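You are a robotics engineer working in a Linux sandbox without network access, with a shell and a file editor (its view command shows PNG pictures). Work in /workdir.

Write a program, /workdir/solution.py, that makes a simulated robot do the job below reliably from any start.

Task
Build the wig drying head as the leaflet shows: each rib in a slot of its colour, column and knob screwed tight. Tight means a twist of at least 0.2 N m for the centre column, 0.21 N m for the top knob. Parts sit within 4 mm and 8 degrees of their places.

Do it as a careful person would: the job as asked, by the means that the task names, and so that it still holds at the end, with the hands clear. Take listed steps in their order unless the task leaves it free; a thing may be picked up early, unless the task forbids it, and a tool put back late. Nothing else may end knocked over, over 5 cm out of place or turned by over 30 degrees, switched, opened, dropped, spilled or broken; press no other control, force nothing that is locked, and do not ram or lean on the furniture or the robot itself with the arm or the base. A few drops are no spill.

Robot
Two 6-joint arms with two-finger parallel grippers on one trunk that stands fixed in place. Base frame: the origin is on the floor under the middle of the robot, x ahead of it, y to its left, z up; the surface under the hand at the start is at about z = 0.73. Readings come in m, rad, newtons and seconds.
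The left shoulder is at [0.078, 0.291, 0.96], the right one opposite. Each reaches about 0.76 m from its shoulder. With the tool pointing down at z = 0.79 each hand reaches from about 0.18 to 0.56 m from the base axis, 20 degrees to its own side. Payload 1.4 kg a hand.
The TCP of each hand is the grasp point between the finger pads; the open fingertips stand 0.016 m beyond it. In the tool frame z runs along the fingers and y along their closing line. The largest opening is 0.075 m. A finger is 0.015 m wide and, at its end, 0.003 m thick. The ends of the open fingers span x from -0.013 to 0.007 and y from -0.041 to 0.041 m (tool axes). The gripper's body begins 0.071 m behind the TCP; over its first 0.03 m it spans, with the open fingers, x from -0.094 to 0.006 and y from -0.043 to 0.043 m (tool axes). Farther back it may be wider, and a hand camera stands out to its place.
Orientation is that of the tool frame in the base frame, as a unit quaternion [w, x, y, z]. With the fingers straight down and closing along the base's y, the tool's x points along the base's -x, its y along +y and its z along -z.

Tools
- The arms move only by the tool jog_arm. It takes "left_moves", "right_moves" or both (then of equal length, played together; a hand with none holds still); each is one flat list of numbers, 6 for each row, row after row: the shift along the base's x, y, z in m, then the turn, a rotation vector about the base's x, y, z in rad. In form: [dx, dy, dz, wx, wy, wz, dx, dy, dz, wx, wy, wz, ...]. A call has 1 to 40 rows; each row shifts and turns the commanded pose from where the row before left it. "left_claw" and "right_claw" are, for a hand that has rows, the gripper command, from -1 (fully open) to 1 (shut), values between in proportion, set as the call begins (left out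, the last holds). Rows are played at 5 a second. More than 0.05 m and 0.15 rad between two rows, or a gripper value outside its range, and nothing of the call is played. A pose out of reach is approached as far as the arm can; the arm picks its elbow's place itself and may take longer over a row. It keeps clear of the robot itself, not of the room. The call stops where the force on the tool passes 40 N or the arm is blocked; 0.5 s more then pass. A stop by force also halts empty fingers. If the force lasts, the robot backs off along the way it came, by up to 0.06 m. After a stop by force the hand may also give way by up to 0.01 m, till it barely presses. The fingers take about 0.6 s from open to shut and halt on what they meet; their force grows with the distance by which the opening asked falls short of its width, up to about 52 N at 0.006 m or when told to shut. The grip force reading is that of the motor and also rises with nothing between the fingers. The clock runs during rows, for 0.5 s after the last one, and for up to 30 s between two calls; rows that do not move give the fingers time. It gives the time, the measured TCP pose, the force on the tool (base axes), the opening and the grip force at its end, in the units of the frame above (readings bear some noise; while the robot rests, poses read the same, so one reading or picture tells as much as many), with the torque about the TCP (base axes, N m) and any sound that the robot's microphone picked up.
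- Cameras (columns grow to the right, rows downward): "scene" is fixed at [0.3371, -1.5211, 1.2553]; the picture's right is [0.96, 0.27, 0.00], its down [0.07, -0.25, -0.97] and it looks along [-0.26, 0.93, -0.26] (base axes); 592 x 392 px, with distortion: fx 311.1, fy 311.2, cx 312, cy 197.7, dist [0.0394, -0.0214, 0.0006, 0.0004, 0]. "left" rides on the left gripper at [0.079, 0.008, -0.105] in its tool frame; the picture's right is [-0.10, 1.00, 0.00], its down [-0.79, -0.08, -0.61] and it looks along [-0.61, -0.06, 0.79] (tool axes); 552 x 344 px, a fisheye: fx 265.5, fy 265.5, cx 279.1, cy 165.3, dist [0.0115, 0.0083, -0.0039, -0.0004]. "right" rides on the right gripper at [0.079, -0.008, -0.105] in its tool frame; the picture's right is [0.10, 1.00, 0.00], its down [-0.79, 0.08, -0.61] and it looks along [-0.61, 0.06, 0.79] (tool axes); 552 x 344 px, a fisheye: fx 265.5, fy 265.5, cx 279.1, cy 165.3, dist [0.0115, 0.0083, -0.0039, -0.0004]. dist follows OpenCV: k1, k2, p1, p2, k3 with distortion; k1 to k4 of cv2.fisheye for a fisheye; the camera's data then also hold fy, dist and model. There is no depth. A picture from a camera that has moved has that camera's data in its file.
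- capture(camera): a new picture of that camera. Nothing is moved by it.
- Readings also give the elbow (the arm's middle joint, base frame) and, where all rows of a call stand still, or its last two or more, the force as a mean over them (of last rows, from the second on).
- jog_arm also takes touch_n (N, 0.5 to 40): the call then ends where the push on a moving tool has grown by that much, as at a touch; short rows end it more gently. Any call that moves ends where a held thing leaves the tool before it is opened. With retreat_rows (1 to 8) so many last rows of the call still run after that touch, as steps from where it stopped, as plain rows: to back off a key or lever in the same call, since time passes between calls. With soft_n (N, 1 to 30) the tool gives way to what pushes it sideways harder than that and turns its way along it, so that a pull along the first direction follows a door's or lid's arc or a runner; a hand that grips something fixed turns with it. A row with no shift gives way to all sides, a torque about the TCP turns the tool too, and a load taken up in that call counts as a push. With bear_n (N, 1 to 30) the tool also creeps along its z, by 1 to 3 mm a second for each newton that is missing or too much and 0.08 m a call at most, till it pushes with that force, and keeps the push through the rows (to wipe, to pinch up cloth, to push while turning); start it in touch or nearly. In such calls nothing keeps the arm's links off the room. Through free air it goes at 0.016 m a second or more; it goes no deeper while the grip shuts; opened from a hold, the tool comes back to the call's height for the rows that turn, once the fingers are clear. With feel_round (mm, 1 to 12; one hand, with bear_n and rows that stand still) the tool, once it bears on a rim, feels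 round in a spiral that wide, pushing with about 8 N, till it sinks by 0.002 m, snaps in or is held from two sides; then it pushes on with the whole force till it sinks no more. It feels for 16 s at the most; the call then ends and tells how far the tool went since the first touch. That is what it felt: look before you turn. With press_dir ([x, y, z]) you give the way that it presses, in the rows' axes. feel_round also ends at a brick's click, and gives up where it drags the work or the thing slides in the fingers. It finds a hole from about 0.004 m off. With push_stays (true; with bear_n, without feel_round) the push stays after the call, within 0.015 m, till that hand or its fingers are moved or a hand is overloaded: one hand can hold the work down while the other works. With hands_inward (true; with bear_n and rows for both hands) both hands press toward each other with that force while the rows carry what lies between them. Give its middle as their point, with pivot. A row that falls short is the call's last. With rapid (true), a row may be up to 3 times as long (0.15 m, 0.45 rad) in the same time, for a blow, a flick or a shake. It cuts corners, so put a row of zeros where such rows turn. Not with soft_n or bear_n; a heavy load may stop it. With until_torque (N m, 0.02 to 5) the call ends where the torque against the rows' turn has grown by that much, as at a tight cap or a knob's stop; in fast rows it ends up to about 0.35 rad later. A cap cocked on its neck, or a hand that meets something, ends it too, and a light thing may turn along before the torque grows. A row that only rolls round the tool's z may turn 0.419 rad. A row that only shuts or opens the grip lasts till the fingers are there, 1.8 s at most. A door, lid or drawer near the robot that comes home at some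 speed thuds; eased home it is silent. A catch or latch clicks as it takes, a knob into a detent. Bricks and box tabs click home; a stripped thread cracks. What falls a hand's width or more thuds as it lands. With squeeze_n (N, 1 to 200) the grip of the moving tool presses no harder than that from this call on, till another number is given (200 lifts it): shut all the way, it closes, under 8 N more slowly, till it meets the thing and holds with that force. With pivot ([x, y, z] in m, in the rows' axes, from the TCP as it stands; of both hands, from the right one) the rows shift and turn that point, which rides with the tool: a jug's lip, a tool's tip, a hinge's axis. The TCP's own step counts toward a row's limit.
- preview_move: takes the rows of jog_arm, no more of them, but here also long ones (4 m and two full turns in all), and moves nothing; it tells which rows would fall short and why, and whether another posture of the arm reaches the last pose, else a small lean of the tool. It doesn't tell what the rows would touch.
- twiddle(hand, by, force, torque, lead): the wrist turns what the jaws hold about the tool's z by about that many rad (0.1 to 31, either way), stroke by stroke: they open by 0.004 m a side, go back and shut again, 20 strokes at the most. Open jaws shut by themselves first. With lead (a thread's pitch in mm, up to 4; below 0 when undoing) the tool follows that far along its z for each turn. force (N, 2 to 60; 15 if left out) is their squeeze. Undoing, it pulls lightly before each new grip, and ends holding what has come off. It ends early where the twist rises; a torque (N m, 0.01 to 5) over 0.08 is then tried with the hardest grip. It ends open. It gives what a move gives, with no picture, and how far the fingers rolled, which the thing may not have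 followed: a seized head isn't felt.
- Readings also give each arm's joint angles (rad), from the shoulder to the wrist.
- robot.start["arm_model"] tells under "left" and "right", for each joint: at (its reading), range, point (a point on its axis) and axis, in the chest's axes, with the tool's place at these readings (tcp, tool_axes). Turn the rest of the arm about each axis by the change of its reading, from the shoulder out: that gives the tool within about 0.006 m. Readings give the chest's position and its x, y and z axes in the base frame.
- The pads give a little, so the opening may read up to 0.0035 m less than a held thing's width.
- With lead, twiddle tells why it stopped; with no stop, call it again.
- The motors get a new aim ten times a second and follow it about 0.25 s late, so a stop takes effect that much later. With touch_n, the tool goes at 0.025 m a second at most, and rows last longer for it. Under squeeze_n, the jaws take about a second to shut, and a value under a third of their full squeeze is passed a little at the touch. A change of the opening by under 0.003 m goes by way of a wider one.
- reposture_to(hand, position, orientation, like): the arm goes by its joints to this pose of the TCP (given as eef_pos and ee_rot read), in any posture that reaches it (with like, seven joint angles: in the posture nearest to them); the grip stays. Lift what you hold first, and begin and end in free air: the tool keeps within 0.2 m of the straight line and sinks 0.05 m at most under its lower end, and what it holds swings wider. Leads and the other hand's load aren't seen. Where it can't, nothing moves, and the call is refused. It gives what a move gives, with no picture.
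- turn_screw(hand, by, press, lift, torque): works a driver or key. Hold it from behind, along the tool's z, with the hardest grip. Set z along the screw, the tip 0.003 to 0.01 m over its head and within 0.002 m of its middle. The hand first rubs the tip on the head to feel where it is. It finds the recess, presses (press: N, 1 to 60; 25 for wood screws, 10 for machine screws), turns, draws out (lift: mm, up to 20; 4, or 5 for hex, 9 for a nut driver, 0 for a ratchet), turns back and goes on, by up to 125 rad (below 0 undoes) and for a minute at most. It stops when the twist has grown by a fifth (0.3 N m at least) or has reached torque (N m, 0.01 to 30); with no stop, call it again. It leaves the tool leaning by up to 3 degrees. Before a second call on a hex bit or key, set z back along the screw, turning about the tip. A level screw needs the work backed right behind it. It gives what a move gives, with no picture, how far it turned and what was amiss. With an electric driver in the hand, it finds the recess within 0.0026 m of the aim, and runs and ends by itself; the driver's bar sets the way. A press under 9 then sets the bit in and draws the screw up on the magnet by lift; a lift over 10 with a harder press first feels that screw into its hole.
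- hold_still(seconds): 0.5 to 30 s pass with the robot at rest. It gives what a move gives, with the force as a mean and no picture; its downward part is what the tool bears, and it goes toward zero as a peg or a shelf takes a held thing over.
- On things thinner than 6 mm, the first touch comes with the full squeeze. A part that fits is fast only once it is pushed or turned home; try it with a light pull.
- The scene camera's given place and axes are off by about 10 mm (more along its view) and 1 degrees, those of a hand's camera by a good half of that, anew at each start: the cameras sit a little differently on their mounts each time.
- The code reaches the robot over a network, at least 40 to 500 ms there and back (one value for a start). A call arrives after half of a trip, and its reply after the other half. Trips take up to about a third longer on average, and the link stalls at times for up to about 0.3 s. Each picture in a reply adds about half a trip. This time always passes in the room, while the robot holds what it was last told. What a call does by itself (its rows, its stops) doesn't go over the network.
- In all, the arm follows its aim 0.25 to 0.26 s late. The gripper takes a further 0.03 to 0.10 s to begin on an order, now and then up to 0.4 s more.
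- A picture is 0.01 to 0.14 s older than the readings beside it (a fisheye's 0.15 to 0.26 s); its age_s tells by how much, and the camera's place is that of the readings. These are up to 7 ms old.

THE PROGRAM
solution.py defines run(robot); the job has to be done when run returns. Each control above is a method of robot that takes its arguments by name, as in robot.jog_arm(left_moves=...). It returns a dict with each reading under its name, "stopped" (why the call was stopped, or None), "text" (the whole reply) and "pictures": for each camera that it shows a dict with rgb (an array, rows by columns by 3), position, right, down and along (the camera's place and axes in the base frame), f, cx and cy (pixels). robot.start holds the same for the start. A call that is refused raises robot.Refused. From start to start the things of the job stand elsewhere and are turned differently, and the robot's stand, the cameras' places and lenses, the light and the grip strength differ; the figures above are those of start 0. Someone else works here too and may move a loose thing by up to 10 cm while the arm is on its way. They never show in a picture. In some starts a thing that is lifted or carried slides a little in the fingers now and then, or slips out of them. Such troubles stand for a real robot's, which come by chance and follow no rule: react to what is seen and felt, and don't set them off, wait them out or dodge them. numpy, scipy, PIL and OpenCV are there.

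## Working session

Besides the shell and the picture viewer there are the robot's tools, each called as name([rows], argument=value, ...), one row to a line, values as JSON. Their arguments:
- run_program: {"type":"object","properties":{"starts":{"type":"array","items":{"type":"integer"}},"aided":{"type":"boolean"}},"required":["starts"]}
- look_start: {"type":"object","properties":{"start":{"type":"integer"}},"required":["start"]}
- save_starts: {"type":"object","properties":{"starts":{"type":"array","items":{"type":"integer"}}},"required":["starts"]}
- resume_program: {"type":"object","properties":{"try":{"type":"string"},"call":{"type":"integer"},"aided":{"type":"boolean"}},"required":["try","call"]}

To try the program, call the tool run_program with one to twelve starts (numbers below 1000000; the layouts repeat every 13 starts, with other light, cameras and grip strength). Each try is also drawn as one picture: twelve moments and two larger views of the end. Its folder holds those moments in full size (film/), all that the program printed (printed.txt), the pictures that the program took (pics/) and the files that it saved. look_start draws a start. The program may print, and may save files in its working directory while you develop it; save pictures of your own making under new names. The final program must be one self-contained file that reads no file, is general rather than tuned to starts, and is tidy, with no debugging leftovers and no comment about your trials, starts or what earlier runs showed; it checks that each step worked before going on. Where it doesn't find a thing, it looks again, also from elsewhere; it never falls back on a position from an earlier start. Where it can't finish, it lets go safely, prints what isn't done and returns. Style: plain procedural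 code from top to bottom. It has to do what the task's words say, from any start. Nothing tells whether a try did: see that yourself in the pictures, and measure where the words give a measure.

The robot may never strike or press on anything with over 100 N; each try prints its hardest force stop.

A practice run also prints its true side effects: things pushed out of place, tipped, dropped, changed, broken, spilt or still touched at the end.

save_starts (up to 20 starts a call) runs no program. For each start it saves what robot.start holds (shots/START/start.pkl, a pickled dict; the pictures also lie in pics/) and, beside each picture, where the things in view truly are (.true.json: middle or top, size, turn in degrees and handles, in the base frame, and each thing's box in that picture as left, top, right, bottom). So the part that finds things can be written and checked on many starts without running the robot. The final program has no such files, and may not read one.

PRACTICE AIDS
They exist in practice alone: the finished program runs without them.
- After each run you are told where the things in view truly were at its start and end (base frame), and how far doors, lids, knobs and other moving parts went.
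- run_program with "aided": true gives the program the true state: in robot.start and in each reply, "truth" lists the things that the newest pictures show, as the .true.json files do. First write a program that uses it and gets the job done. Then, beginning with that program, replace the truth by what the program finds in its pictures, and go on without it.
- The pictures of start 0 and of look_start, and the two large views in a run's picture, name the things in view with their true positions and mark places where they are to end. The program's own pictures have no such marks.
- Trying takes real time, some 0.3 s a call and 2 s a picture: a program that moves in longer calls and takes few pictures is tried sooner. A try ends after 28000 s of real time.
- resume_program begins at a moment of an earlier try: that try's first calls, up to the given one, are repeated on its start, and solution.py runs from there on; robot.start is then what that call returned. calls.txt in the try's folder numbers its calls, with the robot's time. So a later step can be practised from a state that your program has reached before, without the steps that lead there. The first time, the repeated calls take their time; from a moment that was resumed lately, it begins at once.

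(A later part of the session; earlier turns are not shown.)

```bash
cd /workdir && cat src/c_find.py src/d_motion.py
```

```text
# ---------------------------------------------------------------- finding the parts

LOOSE = ("foot", "dish", "hub", "holder", "holder", "column", "crown", "sleeve", "knob")
ANYWHERE = ((.45, .05), .5)  # the middle and radius of the area within the hands' reach


def named(name):
    return [thing for thing in S["things"] if thing["name"] == name]


def new_thing(name, parent, place, shift=0, turn=0):
    return new_node(parent, place, shift, turn, name=name, shape=S["shapes"][name], support=None, proof=[],
                    play=(1, 3), area=ANYWHERE)


def without(things, thing):
    return [t for t in things if t is not thing]


def spot(view, name, centre, radius):
    """Places on the table where the view shows something of a part's colour and size, best first."""
    piece = S["shapes"][name][0]
    like = cv2.GaussianBlur(likeness(view, piece["colour"]), (0, 0), 1)
    corners = piece["corners"][ConvexHull(piece["corners"]).vertices]
    steps = np.arange(-radius, radius, max(.003, corners[:, 0].max() / 7))
    places = np.stack(np.meshgrid(steps, steps, 0), -1).reshape(-1, 3)
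    places = places[norm(places, axis=1) < radius] + [centre[0], centre[1], TABLE]
    uv = project(view, places + UP * corners[:, 2].mean())
    near = norm(places - view["eye"][:3, 3], axis=1) < .6
    places = places[near & in_picture(view, uv) & (sample(cv2.dilate(like, np.ones((9, 9))), uv) > .6)]
    pixels = np.stack(np.meshgrid(*[np.arange(0, n, 4.) for n in view["size"]]), -1)
    free = shows(view, view["eye"][:3, 3] + .19 * rays(view, pixels.reshape(-1, 2)), obstacles_to_sight([]))
    free = cv2.erode(free.reshape(pixels.shape[:2]).astype(np.float32), np.ones((2, 2)))
    if name == "holder":
        free *= 1 - cv2.dilate(np.max([likeness(view, colour) for colour in BULGE], 0), np.ones((5, 5)))[::4, ::4]
    ways = np.array([(np.cos(a), np.sin(a)) for a in np.arange(16) * np.pi / 8])

    def mean(image, at):
        weight = sample(free, at / 4)
        return (sample(image, at) * weight).sum(1) / (weight.sum(1) + 1)

    found = []
    for yaw in (range(0, 180, 12) if piece["half"] else [0]) if len(places) else ():
        uv = project(view, places[:, None] + put(level(yaw=yaw), corners))
        rim = np.take_along_axis(uv, np.argmax(uv @ ways.T, 1)[..., None], 1)
        rim = np.concatenate([rim, (rim + np.roll(rim, 1, 1)) / 2], 1)
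        middle = uv.mean(1, keepdims=True)
        inner = np.concatenate([middle + (rim - middle) * share for share in (.45, .85)], 1)
        outer = rim + (rim - middle) * .1 + unit(rim - middle) * 4
        score = mean(like, inner) - 1.6 * mean(like, outer) - .6 * (1 - mean(likeness(view, "table"), outer))
        found += zip(score * np.minimum(1, sample(free, outer / 4).mean(1) / .6), places, [yaw] * len(places))
    best = []
    for score, place, yaw in sorted(found, key=lambda f: -f[0]):
        if score < .1 or len(best) == 3:
            break
        if all(norm(place - T[:3, 3]) > .05 for T in best):
            best.append(level(*place, yaw))
    return best


def overlaps(thing):
    middle = put(pose(thing), thing["shape"][0]["corners"].mean(0))
    return any(distance(t["shape"][0], put(inv(pose(t)), middle * [1, 1, 0] + UP * (TABLE + .002))) < .012
               for t in S["things"] if t["parent"] is S["table"] and t is not thing)


def turn_hub(view, hub):
    """Turns the hub's model so that its marks lie on their colours."""
    spots = np.array([(r, y, 12) for r in (43, 50, 57) for y in (-6, 6)]) * MM

    def score(yaw):
        return sum(sample(likeness(view, colour), project(view, put(pose(hub) @ level(yaw=yaw + 45 * k), spots))).sum()
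                   for k, colour in enumerate(SLOT_COLOURS))

    hub["place"] = hub["place"] @ level(yaw=max(range(0, 180, 2), key=score))


def claim(view, thing):
    """Puts a missing thing's model at the spotted place that the view bears out best, if any."""
    last_yaw, trials = yaw_of(pose(thing)), []
    S["things"].append(thing)
    for T in spot(view, thing["name"], *thing["area"]):
        T = T @ level(yaw=180 * round((last_yaw - yaw_of(T)) / 180) if thing["name"] == "holder" else last_yaw)
        attach(thing, S["table"], inv(pose(S["table"])) @ T, [60, 60, 0], [0, 0, 10])
        if thing["name"] == "hub":
            turn_hub(view, thing)
        if not overlaps(thing) and in_sight(view, thing) > .6:
            result = fit(view, [thing], widest=15)
            trials += [(edge["support"] - leak(view, edge), thing["place"], result) for edge in result["edges"]]
    worth, thing["place"], result = max(trials, key=lambda trial: trial[0], default=(0, thing["place"], None))
    if worth > .45:
        accept(result)
        thing["proof"] = [view["eye"][:3, 3]]
        S["missing"] = without(S["missing"], thing)
    else:
        S["things"].pop()


def read_holder(view, holder):
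    """Adds the ribs that stand in a holder, if the view tells their colours and the way they face."""
    readings = []
    for yaw in (0, 180):
        solids, ribs = obstacles_to_sight(), []
        slots = [level(0, y * MM, 6 * MM, yaw) for y in (-67.5, -22.5, 22.5, 67.5)]
        for slot in sorted(slots, key=lambda T: norm((pose(holder) @ T - view["eye"])[:3, 3])):
            probe, scores = dict(parent=holder, place=slot, at=holder["at"]), []
            for colour in BULGE:
                edge = outline(view, probe, S["shapes"][colour], solids + [(pose(probe), S["shapes"][colour][0])])
                scores.append((match_roughly(view, edge, 1.5)["score"] * min(1, edge["weight"].sum() / 40), colour))
            (second, _), (best, colour) = sorted(scores)[1:]
            ribs.append((best - max(second, 0), colour, slot))
            solids.append((pose(probe), S["shapes"][colour][0]))
        readings.append((sum(rib[0] for rib in ribs), ribs))
    (worse, _), (better, ribs) = sorted(readings, key=lambda r: r[0])
    if better > worse + .3 and min(rib[0] for rib in ribs) > .15:
        S["things"] += [new_thing(colour, holder, slot, .4, 1) for _, colour, slot in ribs]
        holder["read"] = True


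def discover(view):
    """Adds the missing things that the view shows."""
    known, before = len(S["things"]), S["P"].copy()
    for thing in S["missing"]:
        claim(view, thing)
    for _ in range(2 * (len(S["things"]) > known)):  # once more all together, counting the view only once
        S["P"] = before.copy()
        for thing in S["things"][known:]:
            doubt(thing, [60, 60, 0], [0, 0, 10])
        accept(fit(view, S["things"], widest=6))
    for holder in named("holder"):
        if not holder.get("read") and (holder["support"] or 0) > .45:
            read_holder(view, holder)


def lose(thing):
    """Takes a thing off the table's model, to be looked for: near its place, if that was known for sure."""
    sure = len(thing["proof"]) > 1
    thing["area"] = (pose(thing)[:2, 3], .14) if sure else ANYWHERE
    S["things"] = [t for t in S["things"] if t is not thing and (sure or not rides_on(t, thing))]
    S["missing"].append(thing)
    thing["read"] = sure and thing.get("read")


def look(hand):
    """Takes a picture, corrects the filter by it and keeps count of the things on the table."""
    view = view_of(hand, S["robot"].capture(camera=hand)["pictures"][hand])
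    if S["tool"][hand].get("support") is None:
        find_fingers(view)
    standing = [t for t in S["things"] if t["parent"] is S["table"]]
    for thing in standing:
        doubt(thing, [.15, .15, 0], [0, 0, .1], add=True)
    view["edges"] = believe(view)
    eye = view["eye"][:3, 3]
    for thing in standing:
        family = [e for e in view["edges"] if rides_on(e["node"], thing)]
        if not family or norm(pose(thing)[:3, 3] - eye) > .55:
            continue
        new = len(thing["proof"]) < 2
        worth = np.average([e["support"] for e in family], weights=[e["weight"].sum() for e in family])
        worth -= new * leak(view, family[0])
        clear = in_sight(view, thing) > .6
        if worth > .5 and new and clear and norm(eye - thing["proof"][0]) > .06:
            thing["proof"].append(eye)
        elif worth < (.45 if new else .25) and clear:
            lose(thing)
    discover(view)
    return view


def read_post(views):
    """Finds how the foot's flat post is turned, from views that the filter has already taken in."""
    foot, post = named("foot")[0], S["shapes"]["post"]

    def score(yaw):
        probe, total = dict(parent=foot, place=level(yaw=yaw), at=foot["at"]), 0
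        for view in views:
            edge = outline(view, probe, post, view["solids"])
            match(view, edge, 2.5)
            miss = ((project(view, put(pose(probe), edge["P"])) - edge["hit"]) * edge["normal"]).sum(1)
            worth = edge["weight"] * edge["good"]
            total += max(np.sum(worth * np.exp(-((miss - shift * edge["normal"] @ edge["normal"][0]) / .5) ** 2))
                         for shift in np.arange(-1, 1.1, .25)) / edge["weight"].sum() ** .5 if len(miss) else 0
        return total

    foot["place"] = foot["place"] @ level(yaw=max(range(0, 180, 3), key=score))
    doubt(foot, [1, 1, 0], [0, 0, 2.5])
    foot["shape"] = [foot["shape"][0], post[0], foot["shape"][2]]


# ---------------------------------------------------------------- keeping clear

class Trouble(Exception):
    """A step did not work out."""


def skin(corners, spacing):
    """Points all over the surface of a convex hull."""
    points = []
    for a, b, c in corners[ConvexHull(corners).simplices]:
        n = int(max(norm(a - b), norm(b - c), norm(a - c)) / spacing) + 1
        points += [(i * a + j * b + (n - i - j) * c) / n for i in range(n + 1) for j in range(n + 1 - i)]
    points = np.vstack([corners, points])
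    return points[np.unique(np.round(points / spacing), axis=0, return_index=True)[1]]


@lru_cache(None)
def gripper_skin(opening_mm, fine):
    spacings = np.array([20] + [4, 10, 16] * 2) * MM * (1 if fine else 2)
    return np.vstack([skin(piece["corners"], spacing)
                      for piece, spacing in zip(gripper_shape(opening_mm * MM)[1], spacings)])


def load_of(hand):
    """The outline points of what a hand holds, in its tool axes."""
    held = S["held"][hand]
    back = inv(pose(S["tool"][hand]))
    return np.vstack([np.zeros((0, 3))] + [put(back @ pose(t), piece["edges"][::3, :3]) for t in S["things"]
                                           if held is not None and rides_on(t, held) for piece in t["shape"]])


def body(hand, Q, opening, load, fine=False):
    """Spheres (centres for each row of Q, radii) that cover an arm: upper arm, forearm, hand and load."""
    T, joints, _ = chain(hand, np.atleast_2d(Q) + S["arm"][hand]["bias"])
    T = T @ S["tool"][hand]["place"]
    links = [joints[:, 0] - UP * .03, joints[:, 0] + UP * .02]
    links += [joints[:, k] + (joints[:, k + 1] - joints[:, k]) * share
              for k, n in ((1, 7), (2, 7), (3, 2), (4, 1)) for share in np.arange(n) / n]
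    camera = [(0, 0, -.16), (.04, 0, -.14), (.081, .008 if hand == "left" else -.008, -.11)]
    points = np.vstack([camera, gripper_skin(round(opening / MM), fine), load])
    radii = np.r_[[.045] * 2, [.04] * 7, [.048] * 7, [.038] * 3, .03, .03, .024, np.zeros(len(points) - 3)]
    return np.concatenate([np.stack(links, 1), put(T, points)], 1), radii


def gaps_to_things(centres, radii, things):
    gaps = np.full(centres.shape[:2], .06)
    flat = centres.reshape(-1, 3)
    low = np.flatnonzero(flat[:, 2] < TABLE + .31)
    for thing in things:
        T = pose(thing)
        k = low[np.abs(flat[low, 0] - T[0, 3]) < .18]
        k = k[np.abs(flat[k, 1] - T[1, 3]) < .18]
        P = put(inv(T), flat[k])
        for piece in (p for p in thing["shape"] if "grid" in p):
            margin = .035 + radii[k % len(radii), None]
            near = ((P > piece["corners"].min(0) - margin) & (P < piece["corners"].max(0) + margin)).all(1)
            gaps.flat[k[near]] = np.minimum(gaps.flat[k[near]], distance(piece, P[near]) - radii[k[near] % len(radii)])
    return gaps.min(1)


def gaps_to_robot(hand, centres, radii, rival=None):
    """Gaps to the trunk, the arm's own upper part and the other arm at the readings in rival."""
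    ahead, own = centres[:, 19:], radii[19:]
    plate = norm(np.maximum(np.abs(ahead - [0, 0, .83]) - [.165, .43, .027], 0), axis=-1) - own
    gaps = [plate.min(1), (np.hypot(centres[..., 0], centres[..., 1]) - radii - .05).min(1)]
    gaps += [(norm(ahead[:, :60] - centres[:, k:k + 1], axis=-1) - own[:60] - radii[k]).min(1) for k in (0, 1, 3, 5)]
    if rival is not None:
        other = OTHER[hand]
        points, sizes = body(other, rival, S["arm"][other]["opening"], load_of(other))
        sizes = np.append(np.tile(sizes, len(points)), 0)
        far, k = cKDTree(points.reshape(-1, 3)).query(centres, distance_upper_bound=.14)
        gaps.append((far - sizes[k] - radii - .012).min(1))
    return np.min(gaps, 0)


def outward(poses):
    """How far out over the table hands at these poses reach; up to 1, they stay out of its unseen back part."""
    P = put(poses, [(0, 0, 0), (-.094, 0, -.072), (-.04, 0, -.2), (.1, 0, -.11)])
    return np.hypot(P[..., 0] + .1 - .5 * (P[..., 2] - .82).clip(0, .2), P[..., 1] * .7).max(1) / .66


def clearance(hand, Q, opening=None, load=None, skip=(), rival=None, fine=False):
    """For each row of Q, the gaps to the table, to the things that are not skipped and to the robot."""
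    opening = S["arm"][hand]["opening"] if opening is None else opening
    centres, radii = body(hand, Q, opening, load_of(hand) if load is None else load, fine)
    things = [t for t in S["things"] if not any(rides_on(t, s) for s in [*skip, *S["tool"].values()])]
    return np.c_[(centres[:, 2:, 2] - radii[2:]).min(1) - TABLE, gaps_to_things(centres, radii, things),
                 gaps_to_robot(hand, centres, radii, rival)]


# ---------------------------------------------------------------- moving

def note(reply):
    """Takes in a reply's readings. The tool's pose reads finer than the joints do, so both are used."""
    S["reply"] = reply
    for hand, arm in S["arm"].items():
        q = np.array(reply[hand + "_joint angles"])[JOINTS]
        T, points, axes = chain(hand, q[None])
        weight = np.array([8, 8, 8, .7, .7, .7])
        J = jacobian(T, points, axes)[0] * weight[:, None]
        q += np.linalg.solve(J.T @ J + np.eye(6), J.T @ (gap(T[0], told_pose(reply, hand)) * weight))
        change = np.abs(q - arm["q"]).max()
        if change > .002:
            doubt(S["tool"][hand], min(.4 + 4 * change, 1.5), min(.06 + .6 * change, .25), add=True)
            if S["held"][hand] is not None:
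                doubt(S["held"][hand], .15, .15, add=True)
        arm.update(q=q, opening=round(reply[hand + "_opening"], 4))


def rows_between(hand, aims, speed):
    """Rows for jog_arm that follow straight lines in joint space."""
    fine = np.vstack([np.linspace(a, b, 25) for a, b in zip(aims, aims[1:])])
    T = chain(hand, fine)[0]
    steps = gap(T[:-1], T[1:])
    length = np.maximum(norm(steps[:, :3], axis=1) / .048, norm(steps[:, 3:], axis=1) / .145)
    time = np.r_[0, np.cumsum(length / speed + 1e-9)]
    ticks = np.linspace(0, time[-1], int(time[-1]) + 2)
    T = chain(hand, np.array([np.interp(ticks, time, q) for q in fine.T]).T)[0]
    return gap(T[:-1], T[1:])


def let_rest(hand):
    """Notes that the robot has set the hand's command to where the hand is."""
    arm = S["arm"][hand]
    arm.update(aim=arm["q"], goal=arm["q"], lead=np.zeros(6))


def play(hand, rows, opening=None, **options):
    if opening is not None:
        options[hand + "_claw"] = float(np.clip(1 - 2 * opening / OPEN, -1, 1))
    for first in range(0, len(rows), 40):
        reply = S["robot"].jog_arm(**{hand + "_moves": rows[first:first + 40].ravel().tolist()}, **options)
        note(reply)
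        if reply["stopped"] or hand + " hand out of reach" in reply["text"]:
            let_rest(hand)
            raise Trouble(f"the {hand} hand was stopped: {reply['stopped'] or 'out of reach'}")


def drive(hand, Q, speed=1, opening=None, lift=0, pause=(), check=False):
    """Leads the joints through the readings Q, aiming ahead by their slack and against a weight of lift newtons."""
    arm = S["arm"][hand]
    rows, aim, last, lead = [], arm["aim"], arm["q"], arm["lead"]
    for k, q in enumerate(Q):
        lead = np.where(np.abs(q - last) > .001, np.sign(q - last) * SLACK, lead)
        ahead = lead + arm["trim"] + lift * jacobian(*chain(hand, q[None]))[0, 2] / SPRING
        early = aim + (lead - arm["lead"]) * (k == 0) + (q - last) * .1
        rows += [rows_between(hand, [aim, early, q + ahead], speed), np.zeros((int(k in pause), 6))]
        aim, last = q + ahead, q
    rows = np.vstack(rows)
    if check and "fall short" in S["robot"].preview_move(**{hand + "_moves": rows[:40].ravel().tolist()})["text"]:
        raise Trouble(f"the {hand} arm cannot go that way")
    arm.update(aim=aim, goal=last, lead=lead)
    play(hand, rows, opening)


def reachable(hand, poses):
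    Q, room = joints_for(hand, poses)
    if room.min() < 0:
        raise Trouble(f"out of the {hand} arm's reach")
    return Q


def glide(hand, poses, speed=.4, **options):
    """Leads the tool along straight lines through true poses."""
    way, last = [], pose(S["tool"][hand])
    for T in poses:
        step = gap(last, T)
        n = int(max(norm(step[:3]) / .025, norm(step[3:]) / .15)) + 1
        way += [frame(last[:3, 3] + step[:3] * s, rot(step[3:] * s) @ last[:3, :3]) for s in np.arange(1, n + 1) / n]
        last = T
    drive(hand, reachable(hand, way), speed, **options)


def settle(hand, goal, onward=-UP):
    """Brings the tool to a true pose, with every joint already moving the way that it will go on."""
    q, on = reachable(hand, [goal, shifted(goal, onward * .005)])
    arm = S["arm"][hand]
    back = np.where(on < q, -1, 1) * .007 + (on - q) * .7
    drive(hand, [q - back, q - back / 2, q], .5, pause=[0])
    arm["trim"] = np.clip(arm["trim"] + .7 * (q - arm["q"]), -.03, .03)


def set_fingers(hand, opening):
    play(hand, np.zeros((1, 6)), opening)


def find_way(hand, goal, opening):
    """Readings to pass through on a clear way to the goal, found by growing a tree from either end."""
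    arm, dice = S["arm"][hand], S["dice"]
    load, rival = load_of(hand), S["arm"][OTHER[hand]]["q"]
    lever = np.array([.45, .45, .35, .2, .15, .1])  # about how far a joint moves the hand
    ends = np.array([arm["q"], goal])

    def gaps(Q):
        return clearance(hand, Q, max(opening, arm["opening"]), load, rival=rival) + [0, 0, .012]

    def advance(a, b):
        """The readings on the line from a to b, as far as it is clear."""
        line = np.linspace(a, b, int(norm((b - a) * lever) / .015) + 2)
        for first in range(0, len(line), 8):
            Q = line[first:first + 8]
            apart = np.maximum(norm((Q[:, None] - ends) * lever, axis=-1)[..., None] - near, 0)
            clear = (gaps(Q) >= np.minimum(margin, (at_ends - .003 + .25 * apart).min(1))).all(1)
            clear &= outward(tool_poses(hand, Q)) < bound
            if not clear.all():
                return line[:max(first + np.argmin(clear) - 1, 1)]
        return line

    def grow(tree, target):
        way = min(tree, key=lambda w: norm((w[-1] - target) * lever))
        tree.append(way + [advance(way[-1], target)[-1]])
        return tree[-1]

    def straighten(way):
        for k in range(len(way) - 1, 0, -1):
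            if k == 1 or np.array_equal(advance(way[0], way[k])[-1], way[k]):
                return [way[k]] + straighten(way[k:])
        return []

    at_ends, bound = gaps(ends), max(outward(tool_poses(hand, ends)).max() + .03, 1)
    raised, room = joints_for(hand, [shifted(T, UP * up) for up in (.06, .12, .18) for T in tool_poses(hand, ends)])
    trees = [[[q]] for q in ends]
    for turn in range(-1, 400):
        margin, near = (.022, .04) if turn < 60 else (.014, .1)
        side = turn % 2
        target = ends[side] + (ends[1 - side] - ends[side]) * dice.uniform(0, .6) + dice.normal(0, .07, 6) / lever
        if turn < 6:
            target = raised[turn] if turn >= 0 and room[turn] > .04 else ends[side]
        way = grow(trees[side], np.clip(target, np.minimum(arm["low"] + .04, ends.min(0)),
                                        np.maximum(arm["high"] - .04, ends.max(0))))
        back = grow(trees[1 - side], way[-1])
        if np.array_equal(back[-1], way[-1]):
            way = way + back[-2::-1]
            return straighten(way[::-1] if side else way)
    raise Trouble(f"no clear way for the {hand} hand")


def travel(hand, goal, opening=None, shoo=True):
    """Moves to the readings by a clear way; with shoo, the other hand is sent to its rest if it bars the way."""
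    arm = S["arm"][hand]
    try:
        way = find_way(hand, goal, arm["opening"] if opening is None else opening)
    except Trouble:
        if not shoo:
            raise
        rest(OTHER[hand])
        way = find_way(hand, goal, arm["opening"] if opening is None else opening)
    arm["trim"] = arm["trim"] * .6
    drive(hand, way, opening=opening, pause=range(len(way)), check=True)


def rest(hand):
    side = 1 if hand == "left" else -1
    travel(hand, reachable(hand, pointing([.3, .32 * side, 1.04], 0, 10))[0], shoo=False)


def travel_to_any(hand, goals, opening=None, shoo=True):
    """Moves to the first of the goals to which there is a way."""
    for goal in goals[:4]:
        try:
            return travel(hand, goal, opening, shoo)
        except Trouble as trouble:
            print(trouble)
    raise Trouble(f"no place for the {hand} hand to go to")


def make_room(hand, Q):
    """Sends the other hand to its rest if it is near any of these readings of the hand."""
    if clearance(hand, Q, rival=S["arm"][OTHER[hand]]["q"])[:, 2].min() < min(.035, clearance(hand, Q)[:, 2].min()):
        rest(OTHER[hand])


def viewpoints(hand, focus, nearest, farthest, rival=(), lowest=TABLE):
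    """Clear readings from which the hand's camera looks at the focus past the fingers."""
    arm, dice = S["arm"][hand], S["dice"]
    bearing = np.degrees(np.arctan2(*(focus - arm["base"])[1::-1]))
    others = np.vstack([S["arm"][OTHER[hand]]["q"], *rival])
    found = np.zeros((0, 6))
    for _ in range(8):
        poses = np.array([pointing([0, 0, 0], bearing + heading, pitch) @ level(yaw=roll)
                          for heading, pitch, roll in dice.uniform([-120, -20, -25], [120, 80, 25], (400, 3))])
        sight = unit(dice.uniform([-.42, -.15, 1], [-.1, .15, 1], (400, 3))) * dice.uniform(nearest, farthest, (400, 1))
        poses[:, :3, 3] = focus - np.einsum("nij,nj->ni", poses[:, :3, :3], sight + S["camera"][hand]["place"][:3, 3])
        poses = poses[(poses[:, 2, 3] > lowest) & (outward(poses) < 1)]
        Q, room = joints_for(hand, poses)
        Q = Q[room > .08]
        if len(Q):
            found = np.vstack([found, Q[(clearance(hand, Q, OPEN, rival=others) > [.03, .025, .012]).all(1)]])
        if len(found) > 40:
            break
    return found[np.argsort(np.abs(found - arm["q"]).max(1))][:40]
```

```bash
cd /workdir && cat src/e_search.py src/f_handle.py src/g_run.py
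```

```text
# ---------------------------------------------------------------- looking around

@contextmanager
def imagining(readings):
    """Lets the models of the arms stand at other readings for a while."""
    real, P = {hand: S["arm"][hand]["q"] for hand in readings}, S["P"].copy()
    for hand, q in readings.items():
        S["arm"][hand]["q"] = q
    yield
    for hand, q in real.items():
        S["arm"][hand]["q"] = q
    S["P"] = P


def look_at(hand, points, nearest=.27, farthest=.38, lowest=.93, avoid=()):
    """Looks from a place that shows as many of the points as can be, away from the places in avoid."""
    def worth(q):
        with imagining({hand: q}):
            view = blind_view(hand)
            share = shows(view, points, obstacles_to_sight()).mean()
        fresh = min([norm(view["eye"][:3, 3] - eye) for eye in avoid] + [.15]) / .15
        return share + fresh - .1 * np.abs(q - S["arm"][hand]["q"]).max()

    Q = viewpoints(hand, points.mean(0), nearest, farthest, lowest=lowest)
    travel_to_any(hand, sorted(Q, key=worth, reverse=True), OPEN if S["held"][hand] is None else None)
    return look(hand)


def find_all(tries=12):
    """Looks, from ever new places, until every loose thing has been seen from two of them."""
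    tried = []
    for attempt in range(tries):
        unsure = [t for t in S["things"] if t["parent"] is S["table"]
                  and (len(t["proof"]) < 2 or (t["name"] == "holder" and not t.get("read")))]
        if unsure and (attempt % 3 < 2 or not S["missing"]):
            thing = unsure[attempt // 3 % len(unsure)]
            points = put(pose(thing), thing["shape"][0]["edges"][::6, :3] * 1.1) + UP * .002
        elif S["missing"]:
            thing = S["missing"][attempt % len(S["missing"])]
            centre, radius = thing["area"] = ANYWHERE if attempt > 4 else thing["area"]
            centre = np.clip(centre + S["dice"].uniform(-1, 1, 2) * max(radius - .15, 0), [.2, -.4], [.75, .5])
            points = np.c_[centre + S["dice"].uniform(-.11, .11, (80, 2)), np.full(80, TABLE + .02)]
        else:
            return
        side = points[:, 1].mean() + S["dice"].uniform(-.1, .1)
        try:
            view = look_at("left" if side > 0 else "right", points, .27, .42, avoid=tried + thing["proof"][:1])
            tried.append(view["eye"][:3, 3])
        except Trouble as trouble:
            print(trouble)


def survey():
    """Scans the table from above with both hands, then makes sure of what has been seen."""
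    S["missing"] = [new_thing(name, S["table"], np.eye(4)) for name in LOOSE]
    for hand in HANDS:
        side = 1 if hand == "left" else -1
        if pose(S["tool"][hand])[1, 3] * side < .1:
            rest(hand)
    for hand, *place in (("left", (.26, .19, 1.02), -15, 0), ("left", (.27, .44, 1.02), -55, -5),
                         ("right", (.37, -.15, 1.02), 20, 10), ("right", (.46, -.3, 1), 5, 15)):
        travel(hand, reachable(hand, pointing(*place))[0], OPEN)
        look(hand)
    find_all(20)


def the(name):
    if not named(name):
        raise Trouble(f"the {name} is not to be found")
    return named(name)[0]


def inspect_post():
    foot, views = the("foot"), []
    points = put(pose(foot), [(x, y, z) for x in (-.012, .012) for y in (-.012, .012) for z in (.04, .07, .1)])
    for hand in HANDS:
        views.append(look_at(hand, points, .19, .25, TABLE + .1))
        views[-1]["solids"] = obstacles_to_sight(without(S["things"], foot))
    read_post(views)


# ---------------------------------------------------------------- choosing how to hold a part

PINCH = level(z=-.009)  # from the point that the fingertips close on to the tool
ROUND = {"dish": (8, 33), "sleeve": (22, 32), "hub": (16, 35.6), "column": (78, 24.7), "crown": (1.5, 67.6),
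         "knob": (3.5, 30)}  # the height down to which the fingertips reach on a part and its width there, in mm
SPINS = range(0, 360, 15)
# For each part: what it goes onto, the height of its seat there, the heights above the seat at which it
# first touches and at which it is free, and the height of its own mouth, in mm.
MOUNTS = {"dish": ("foot", 15.8, 82.5, 96, 0), "sleeve": ("foot", 33.5, 64.8, 78.5, 0),
          "hub": ("foot", 73.5, 24.8, 38.5, 0), "column": ("foot", 99.2, 12.8, 12.8, 0),
          "crown": ("column", 96.8, 18.2, 25, 7), "knob": ("column", 109.6, 12.4, 12.4, 0),
          **dict.fromkeys(BULGE, ("hub", 0, 12, 12, 0))}
THREADED = {"column": .3, "knob": .31}  # the twist to aim for, in N m


def grips(name):
    """Ways to hold a part: tool poses in its own axes, the width between the fingers, and a cost for each."""
    if name in ROUND:
        (floor, width), ways = ROUND[name], []
        for pitch in (-45, -37, -30, -20, -10, 0, 10, 20, 30, 35, 40, 44, 48, 60, 75, 90):
            height = floor - put(pointing([0, 0, 0], 0, pitch), [(-4.5, 0, 7.5), (9.5, 0, 7.5)])[:, 2].min()
            ways += [(pointing([0, 0, height * MM], spin, pitch), abs(pitch) / 150) for spin in SPINS]
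    else:
        width, ways = 5, []
        profile = RIB_PROFILE[:, :2] + np.outer(RIB_PROFILE[:, 2], [BULGE[name], 0])
        for outer, inner in RIB_SPANS:
            x, z = (profile[outer] + profile[inner]) / 2 * MM
            ways += [(pointing([x, 0, z], heading, pitch) @ level(z=.004), z * 4 + abs(pitch) / 300)
                     for heading in (0, 180) for pitch in range(-20, 101, 10)]
    return np.array([way[0] for way in ways]) @ PINCH, width * MM, np.array([way[1] for way in ways])


def opening_for(width):
    return min(OPEN, width + .016)


def drawn_back(T, length=.045):
    return T @ level(z=-length)


def standing_cost(hand, poses, opening, aim):
    """A cost for each stack of poses that the hand is to pass through, the first being at the thing aimed for."""
    Q, room = joints_for(hand, poses)
    Q, room = Q.reshape(len(poses), -1, 6), room.reshape(len(poses), -1).min(1)
    cost = np.where(room > .04, .06 / np.maximum(room, .04), np.inf)
    for k in range(Q.shape[1]):
        good = np.flatnonzero(cost < np.inf)
        if len(good):
            gaps = clearance(hand, Q[good, k], opening, np.zeros((0, 3)), skip=aim, fine=k == 0)
            cost[good] += np.where((gaps > [.0005, .0012, 0]).all(1), (.003 / (gaps[:, 1:] + .002)).sum(1), np.inf)
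    return cost


def pick_cost(hand, thing, G, width):
    T = pose(thing) @ G
    return standing_cost(hand, np.stack([T, drawn_back(T), shifted(T, UP * .022)], 1), opening_for(width), [])


def place_cost(hand, thing, seats, G, width):
    """The cost of mounting a part, for each grip and each of its seats."""
    base, _, _, free, _ = MOUNTS[thing["name"]]
    T = (pose(the(base)) @ np.array(seats)[None] @ G[:, None]).reshape(-1, 4, 4)
    cost = np.full(len(T), np.inf)
    upright = T[:, 2, 2] < (-.997 if thing["name"] in THREADED else .2)
    T = T[upright]
    if len(T):
        poses = np.stack([T, drawn_back(T, .035), shifted(T, UP * (free * MM + .015))], 1)
        cost[upright] = standing_cost(hand, poses, min(OPEN, width + .008), [thing])
    return cost.reshape(len(G), -1)


def apart(held, G, width):
    """How near the two grippers come if one holds a part by the grip held and the other takes it by each of G."""
    points = gripper_skin(round(opening_for(width) / MM), False)
    points = np.vstack([points, [(.1, 0, -.11), (.08, 0, -.085), (0, 0, -.2)]])
    tree = cKDTree(np.vstack([put(held, points), put(drawn_back(held), points)]))
    return np.minimum(*(tree.query(put(T, points), distance_upper_bound=.05)[0].min(1) for T in (G, drawn_back(G))))


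def meeting(giver, held, grip, width):
    """Readings of both arms at which a part can change hands, with a cost; None if there are none."""
    taker, dice = OTHER[giver], S["dice"]
    side = 1 if giver == "left" else -1
    spots = dice.uniform([.32, -.16, .95, -110, 10, -90], [.5, .16, 1.12, 20, 100, 90], (1200, 6))
    T = np.array([pointing([x, y, z], heading * side, pitch) @ level(yaw=roll) for x, y, z, heading, pitch, roll in spots])
    U = T @ inv(held) @ grip
    near = (U[:, 2, 2] < .1) & (U[:, 1, 2] * side > -.5)
    T, U = T[near], U[near]
    if not len(T):
        return None
    (QT, room_t), (QU, room_u) = joints_for(giver, T), joints_for(taker, U)
    room = np.minimum(room_t, room_u)
    order = np.argsort(.2 / np.maximum(room, .01) + .2 * np.abs(QT - S["arm"][giver]["q"]).max(1) + 9 * (room < .15))
    for k in order[:12]:
        back, room_back = joints_for(taker, drawn_back(U[k]))
        if min(room[k], room_back[0], joints_for(giver, drawn_back(T[k]))[1][0]) < .15:
            continue
        gaps = np.vstack([clearance(giver, QT[k]), clearance(taker, np.vstack([QU[k], back]), opening_for(width))])
        if (gaps > [.04, .03, .015]).all():
            with imagining({giver: QT[k]}):
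                if clearance(taker, QU[k], opening_for(width), rival=QT[k])[0, 2] > .002:
                    return QT[k], QU[k]
    return None


def choose(thing, seats):
    """Plans the hands and grips that take a part to a seat: a list of one (hand, grip) or, with a hand-over, two."""
    G, width, liking = grips(thing["name"])
    picks = {hand: pick_cost(hand, thing, G, width) + liking / 2 + thing.get(hand, 0) for hand in HANDS}
    places = {hand: place_cost(hand, thing, seats, G, width).min(1) + liking for hand in HANDS}
    if thing["name"] in ROUND and thing["name"] != "hub":  # a round part may end turned any way
        places = {hand: np.repeat(cost.reshape(-1, len(SPINS)).min(1), len(SPINS)) for hand, cost in places.items()}
    hand = min(HANDS, key=lambda h: (picks[h] + places[h]).min())
    if (picks[hand] + places[hand]).min() < np.inf:
        return [(hand, G[np.argmin(picks[hand] + places[hand])])]
    pairs = []
    for giver in HANDS:
        takes = np.flatnonzero(places[OTHER[giver]] < np.inf)
        for first in np.argsort(picks[giver])[:10] if len(takes) else ():
            if picks[giver][first] < np.inf:
                room = apart(G[first], G[takes], width)
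                pairs += [(picks[giver][first] + places[OTHER[giver]][second] + .03 / min(gap, .05), giver, first, second)
                          for second, gap in zip(takes, room) if gap > .02]
    for _, giver, first, second in sorted(pairs)[:30]:
        if meeting(giver, G[first], G[second], width) is not None:
            return [(giver, G[first]), (OTHER[giver], G[second])]
    raise Trouble(f"no way to take the {thing['name']} to its place")


# ---------------------------------------------------------------- taking and letting go

def in_view(thing):
    return any(thing is t for t in S["things"]) and (thing["support"] or 0) > .4


def close_in(hand, thing, grip, width, eyes):
    """Brings the open fingers round a part by sight and shuts them."""
    tool = S["tool"][hand]
    planned = pose(thing) @ grip
    standoff = reachable(hand, drawn_back(planned))[0]
    travel(hand, standoff, opening_for(width), shoo=not rides_on(thing, S["tool"][OTHER[hand]]))
    for length in (.02, 0):
        seen = False
        for eye in eyes:
            look(eye)
            seen |= in_view(thing)
        if not seen or norm(gap(planned, pose(thing) @ grip)[:3]) > .015:
            glide(hand, [drawn_back(pose(tool), .01)])
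            raise Trouble(f"the {thing['name']} is not where it was")
        goal = drawn_back(pose(thing) @ grip, length)
        glide(hand, [goal], .35)
    for _ in range(3):
        if norm(gap(pose(tool), goal)[:3]) < .0012:
            break
        S["arm"][hand]["trim"] += .7 * (S["arm"][hand]["goal"] - S["arm"][hand]["q"])
        drive(hand, reachable(hand, goal))
    set_fingers(hand, 0)
    if abs(S["arm"][hand]["opening"] + .001 - width) > .0035:
        set_fingers(hand, opening_for(width))
        glide(hand, [drawn_back(pose(tool))])
        raise Trouble(f"the fingers did not close on the {thing['name']}")
    place = inv(pose(tool)) @ pose(thing)
    place[1, 3] = inv(grip)[1, 3]
    attach(thing, tool, place, 1.2, 1.2, play=(5, 7))
    S["held"][hand] = thing


def relax(hand):
    """Takes the push off the hand, so that it stays where it is when it lets go."""
    arm = S["arm"][hand]
    rows = rows_between(hand, [arm["aim"], arm["q"] + arm["trim"]], 1)
    arm.update(aim=arm["q"] + arm["trim"], goal=arm["q"], lead=np.zeros(6))
    play(hand, rows)


def let_go(hand, extra=.012):
    S["held"][hand] = None
    set_fingers(hand, min(OPEN, S["arm"][hand]["opening"] + extra))
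    glide(hand, [drawn_back(pose(S["tool"][hand]), .035)])


def check_hold(hand, width):
    if abs(S["arm"][hand]["opening"] + .001 - width) > .0035:
        raise Trouble(f"the {S['held'][hand]['name']} has slipped from the fingers")


def pick(hand, thing, grip):
    width = grips(thing["name"])[1]
    make_room(hand, reachable(hand, [pose(thing) @ grip, drawn_back(pose(thing) @ grip)]))
    close_in(hand, thing, grip, width, [hand])
    relax(hand)
    glide(hand, [shifted(pose(S["tool"][hand]), UP * .024)], .25)
    check_hold(hand, width)


def hand_over(giver, thing, grip):
    taker, width = OTHER[giver], grips(thing["name"])[1]
    readings = meeting(giver, inv(thing["place"]), grip, width) or meeting(giver, inv(thing["place"]), grip, width)
    if readings is None:
        raise Trouble("no place to change hands")
    make_room(giver, readings[0])
    travel(giver, readings[0])
    close_in(taker, thing, grip, width, [taker])
    relax(taker)
    let_go(giver, .016)
    check_hold(taker, width)


# ---------------------------------------------------------------- mounting

def watch(observer, thing, base, readings):
    """Brings the free hand's camera to where it best tells how the held part stands to its base."""
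    worker = OTHER[observer]
    nodes = [t for t in S["things"] if rides_on(t, the("foot"))] + [thing]

    def unsure(q):
        with imagining({worker: readings[0], observer: q}):
            S["P"] = expected.copy()
            P = foresee(observer, nodes)
            mouth = pose(thing)[:3, 3]
            twist = twist_of(thing) - twist_of(base)
            A = np.vstack([twist[:3] + cross(twist[3:].T, mouth).T, twist[3:] * .02])
            spread = np.diag(A @ P @ A.T) @ [1, 1, .3, 1, 1, thing["name"] not in ROUND or thing["name"] == "hub"]
        return np.sqrt(spread) + .03 * MM * np.abs(q - S["arm"][observer]["q"]).max()

    with imagining({worker: readings[0]}):
        for node in (thing, *S["tool"].values()):
            doubt(node, 2, .8, add=True)
        expected, focus = foresee(worker, nodes), pose(thing)[:3, 3] + UP * .015
    travel_to_any(observer, sorted(viewpoints(observer, focus, .19, .3, readings), key=unsure), OPEN, shoo=False)


def over_seat(thing, base, seat, height, lean=0, tilt=0, offset=0):
    """The tool pose that holds a part so many mm above its seat, tilted and set off toward the yaw lean."""
    mouth = UP * MOUNTS[thing["name"]][4] * MM
    toward = level(yaw=lean)[:3, 0]
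    T = turned(np.eye(4), cross(UP, toward) * np.radians(tilt), mouth)
    return pose(base) @ seat @ shifted(T, (UP * height + toward * offset) * MM) @ inv(thing["place"])


def standing(thing, base, seat):
    """Where a part's mouth is, in mm from its seat, and by how many degrees the part leans there."""
    T = inv(pose(base) @ seat) @ pose(thing)
    mouth = UP * MOUNTS[thing["name"]][4] * MM
    return (put(T, mouth) - mouth) / MM, np.degrees(np.arccos(min(1, T[2, 2])))


def line_up(hand, thing, goal):
    """Brings the held part to a pose by sight of both cameras; goal() gives the tool pose for it."""
    def miss():
        step = gap(pose(thing), goal() @ thing["place"])
        return max(norm(step[:2]), abs(step[2]) / 3, norm(step[3:]) * .035)

    for attempt in range(4):
        for _ in range(3):
            settle(hand, goal())
            if miss() < .0007:
                break
        look(OTHER[hand])
        seen = in_view(thing)
        look(hand)
        if not seen and not in_view(thing):
            raise Trouble(f"the {thing['name']} is not seen in the fingers")
        if miss() < .0009:
            return


def thread_in(hand, thing, base, seat):
    """Starts a part into its seat: tilted, one side dips in and is drawn against its stop, then it is set upright."""
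    name = thing["name"]
    touch = MOUNTS[name][2]
    peg = name in BULGE
    lean = {"hub": 35, "dish": 0, "sleeve": 0}.get(name, 40 if peg else 0) - (0 if peg else yaw_of(seat))
    for attempt in range(6):
        tilt, offset = (8, -2) if peg else (7, 2)
        pull = -np.sign(offset) * 7

        def at(height, tilt, offset):
            return over_seat(thing, base, seat, touch + height, lean, tilt, offset)

        line_up(hand, thing, lambda: at(6, tilt, offset))
        glide(hand, [at(-3, tilt, offset)], .15)
        glide(hand, [at(-4, tilt, pull), at(-7, 0, pull), at(-9, 0, 0)], .15)
        if standing(thing, base, seat)[0][2] < touch - 3.5:
            return
        relax(hand)
        glide(hand, [shifted(pose(S["tool"][hand]), UP * .008)])
        lean += 180 if attempt % 2 else 0
    raise Trouble(f"the {name} does not go in")


def screw_in(hand, thing, base, seat):
    touch = MOUNTS[thing["name"]][2]
    line_up(hand, thing, lambda: over_seat(thing, base, seat, touch + 5))
    raise Trouble("stop")


def mount(hand, thing, seats):
    name = thing["name"]
    base, free = the(MOUNTS[name][0]), MOUNTS[name][3]
    if name in ROUND and name != "hub":
        seats = [seats[0] @ level(yaw=spin) for spin in SPINS]
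    cost = place_cost(hand, thing, seats, inv(thing["place"])[None], S["arm"][hand]["opening"] + .001)[0]
    if cost.min() == np.inf:
        raise Trouble(f"the {name} cannot be mounted as it is held")
    seat = seats[np.argmin(cost)]
    readings = reachable(hand, [over_seat(thing, base, seat, h) for h in (MOUNTS[name][2] + 6, free + 15, 0)]
                         + [drawn_back(over_seat(thing, base, seat, 0), .035)])
    make_room(hand, readings)
    travel(hand, readings[1])
    watch(OTHER[hand], thing, base, readings)
    look(OTHER[hand])
    look(hand)
    if name in THREADED:
        screw_in(hand, thing, base, seat)
    thread_in(hand, thing, base, seat)
    glide(hand, [over_seat(thing, base, seat, -5)], .25)
    relax(hand)
    attach(thing, base, seat, 1, 1.5, play=(2, 3))
    let_go(hand)
    look(OTHER[hand])
    off, lean = standing(thing, base, seat)
    if not in_view(thing) or norm(off) > 3.5 or lean > 5:
        raise Trouble(f"the {name} does not sit in its place")


def free_seats(name):
    if name not in BULGE:
        return [level(z=MOUNTS[name][1] * MM, yaw=yaw) for yaw in ((0, 180) if name == "hub" else (0,))]
    hub = the("hub")
    seats = [level(yaw=45 * k) @ level(SLOT_RADIUS) for k, colour in enumerate(SLOT_COLOURS) if colour == name]
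    return [T for T in seats if not any(t["parent"] is hub and norm((t["place"] - T)[:2, 3]) < .015 for t in S["things"])]


def install(thing):
    seats = free_seats(thing["name"])
    plan = choose(thing, seats)
    pick(plan[0][0], thing, plan[0][1])
    if len(plan) > 1:
        hand_over(plan[0][0], thing, plan[1][1])
    mount(plan[-1][0], thing, seats)


# ---------------------------------------------------------------- bringing the foot within reach of both hands

WORKPLACE = np.array([.315, .035])
FOOT_WEIGHT = 13  # newtons


def bring_foot():
    """Carries the foot, just clear of the table, to where both hands reach over the finished head."""
    foot = the("foot")
    here = pose(foot)
    bearing = np.degrees(np.arctan2(*(WORKPLACE - S["arm"]["left"]["base"][:2])[::-1]))
    turn = (bearing - yaw_of(here)) % 45 - 22.5
    goal = level(*WORKPLACE, TABLE, yaw_of(here) + turn)
    G = np.array([pointing([0, 0, .075], heading, pitch) @ PINCH for heading in range(0, 360, 90) for pitch in range(0, 51, 5)])
    widths, pitches = np.repeat([.014, .009] * 2, 11), np.tile(range(0, 51, 5), 4)
    costs = {}
    for hand in HANDS:
        costs[hand] = standing_cost(hand, np.stack([here @ G, drawn_back(here @ G)], 1), .03, []) + pitches / 60
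        costs[hand] += standing_cost(hand, np.stack([goal @ G, drawn_back(goal @ G)], 1), .03, [foot])
    hand = min(HANDS, key=lambda h: costs[h].min())
    if costs[hand].min() == np.inf:
        raise Trouble("no way to carry the foot")
    grip, width = G[np.argmin(costs[hand])], widths[np.argmin(costs[hand])]
    tool = S["tool"][hand]
    make_room(hand, reachable(hand, [here @ grip, goal @ grip]))
    close_in(hand, foot, grip, width, [hand])
    relax(hand)
    held = pose(tool)
    there = goal @ inv(foot["place"])
    glide(hand, [shifted(held, UP * .012)], .2, lift=FOOT_WEIGHT)
    glide(hand, [shifted(there, UP * .012)], .3, lift=FOOT_WEIGHT)
    glide(hand, [there], .2)
    relax(hand)
    T = pose(foot)
    attach(foot, S["table"], inv(pose(S["table"])) @ level(T[0, 3], T[1, 3], TABLE, yaw_of(T)), [4, 4, 0], [0, 0, 2])
    let_go(hand, .016)
    look(hand)


# ---------------------------------------------------------------- the job

def next_rib():
    ribs = [t for t in S["things"] if t["name"] in BULGE and t["parent"] is not the("hub")]
    return min(ribs, key=lambda t: min(norm((pose(t)[:3, 3] - arm["base"])[:2]) for arm in S["arm"].values()))


STEPS = ["post", "dish", "foot", "sleeve", "hub", "column"] + ["rib"] * 8 + ["crown", "knob"]


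def do(step):
    find_all()
    if step == "post":
        inspect_post()
    elif step == "foot":
        bring_foot()
    else:
        install(next_rib() if step == "rib" else the(step))


def run(robot):
    wake(robot)
    survey()
    for step in STEPS:
        do(step)
```

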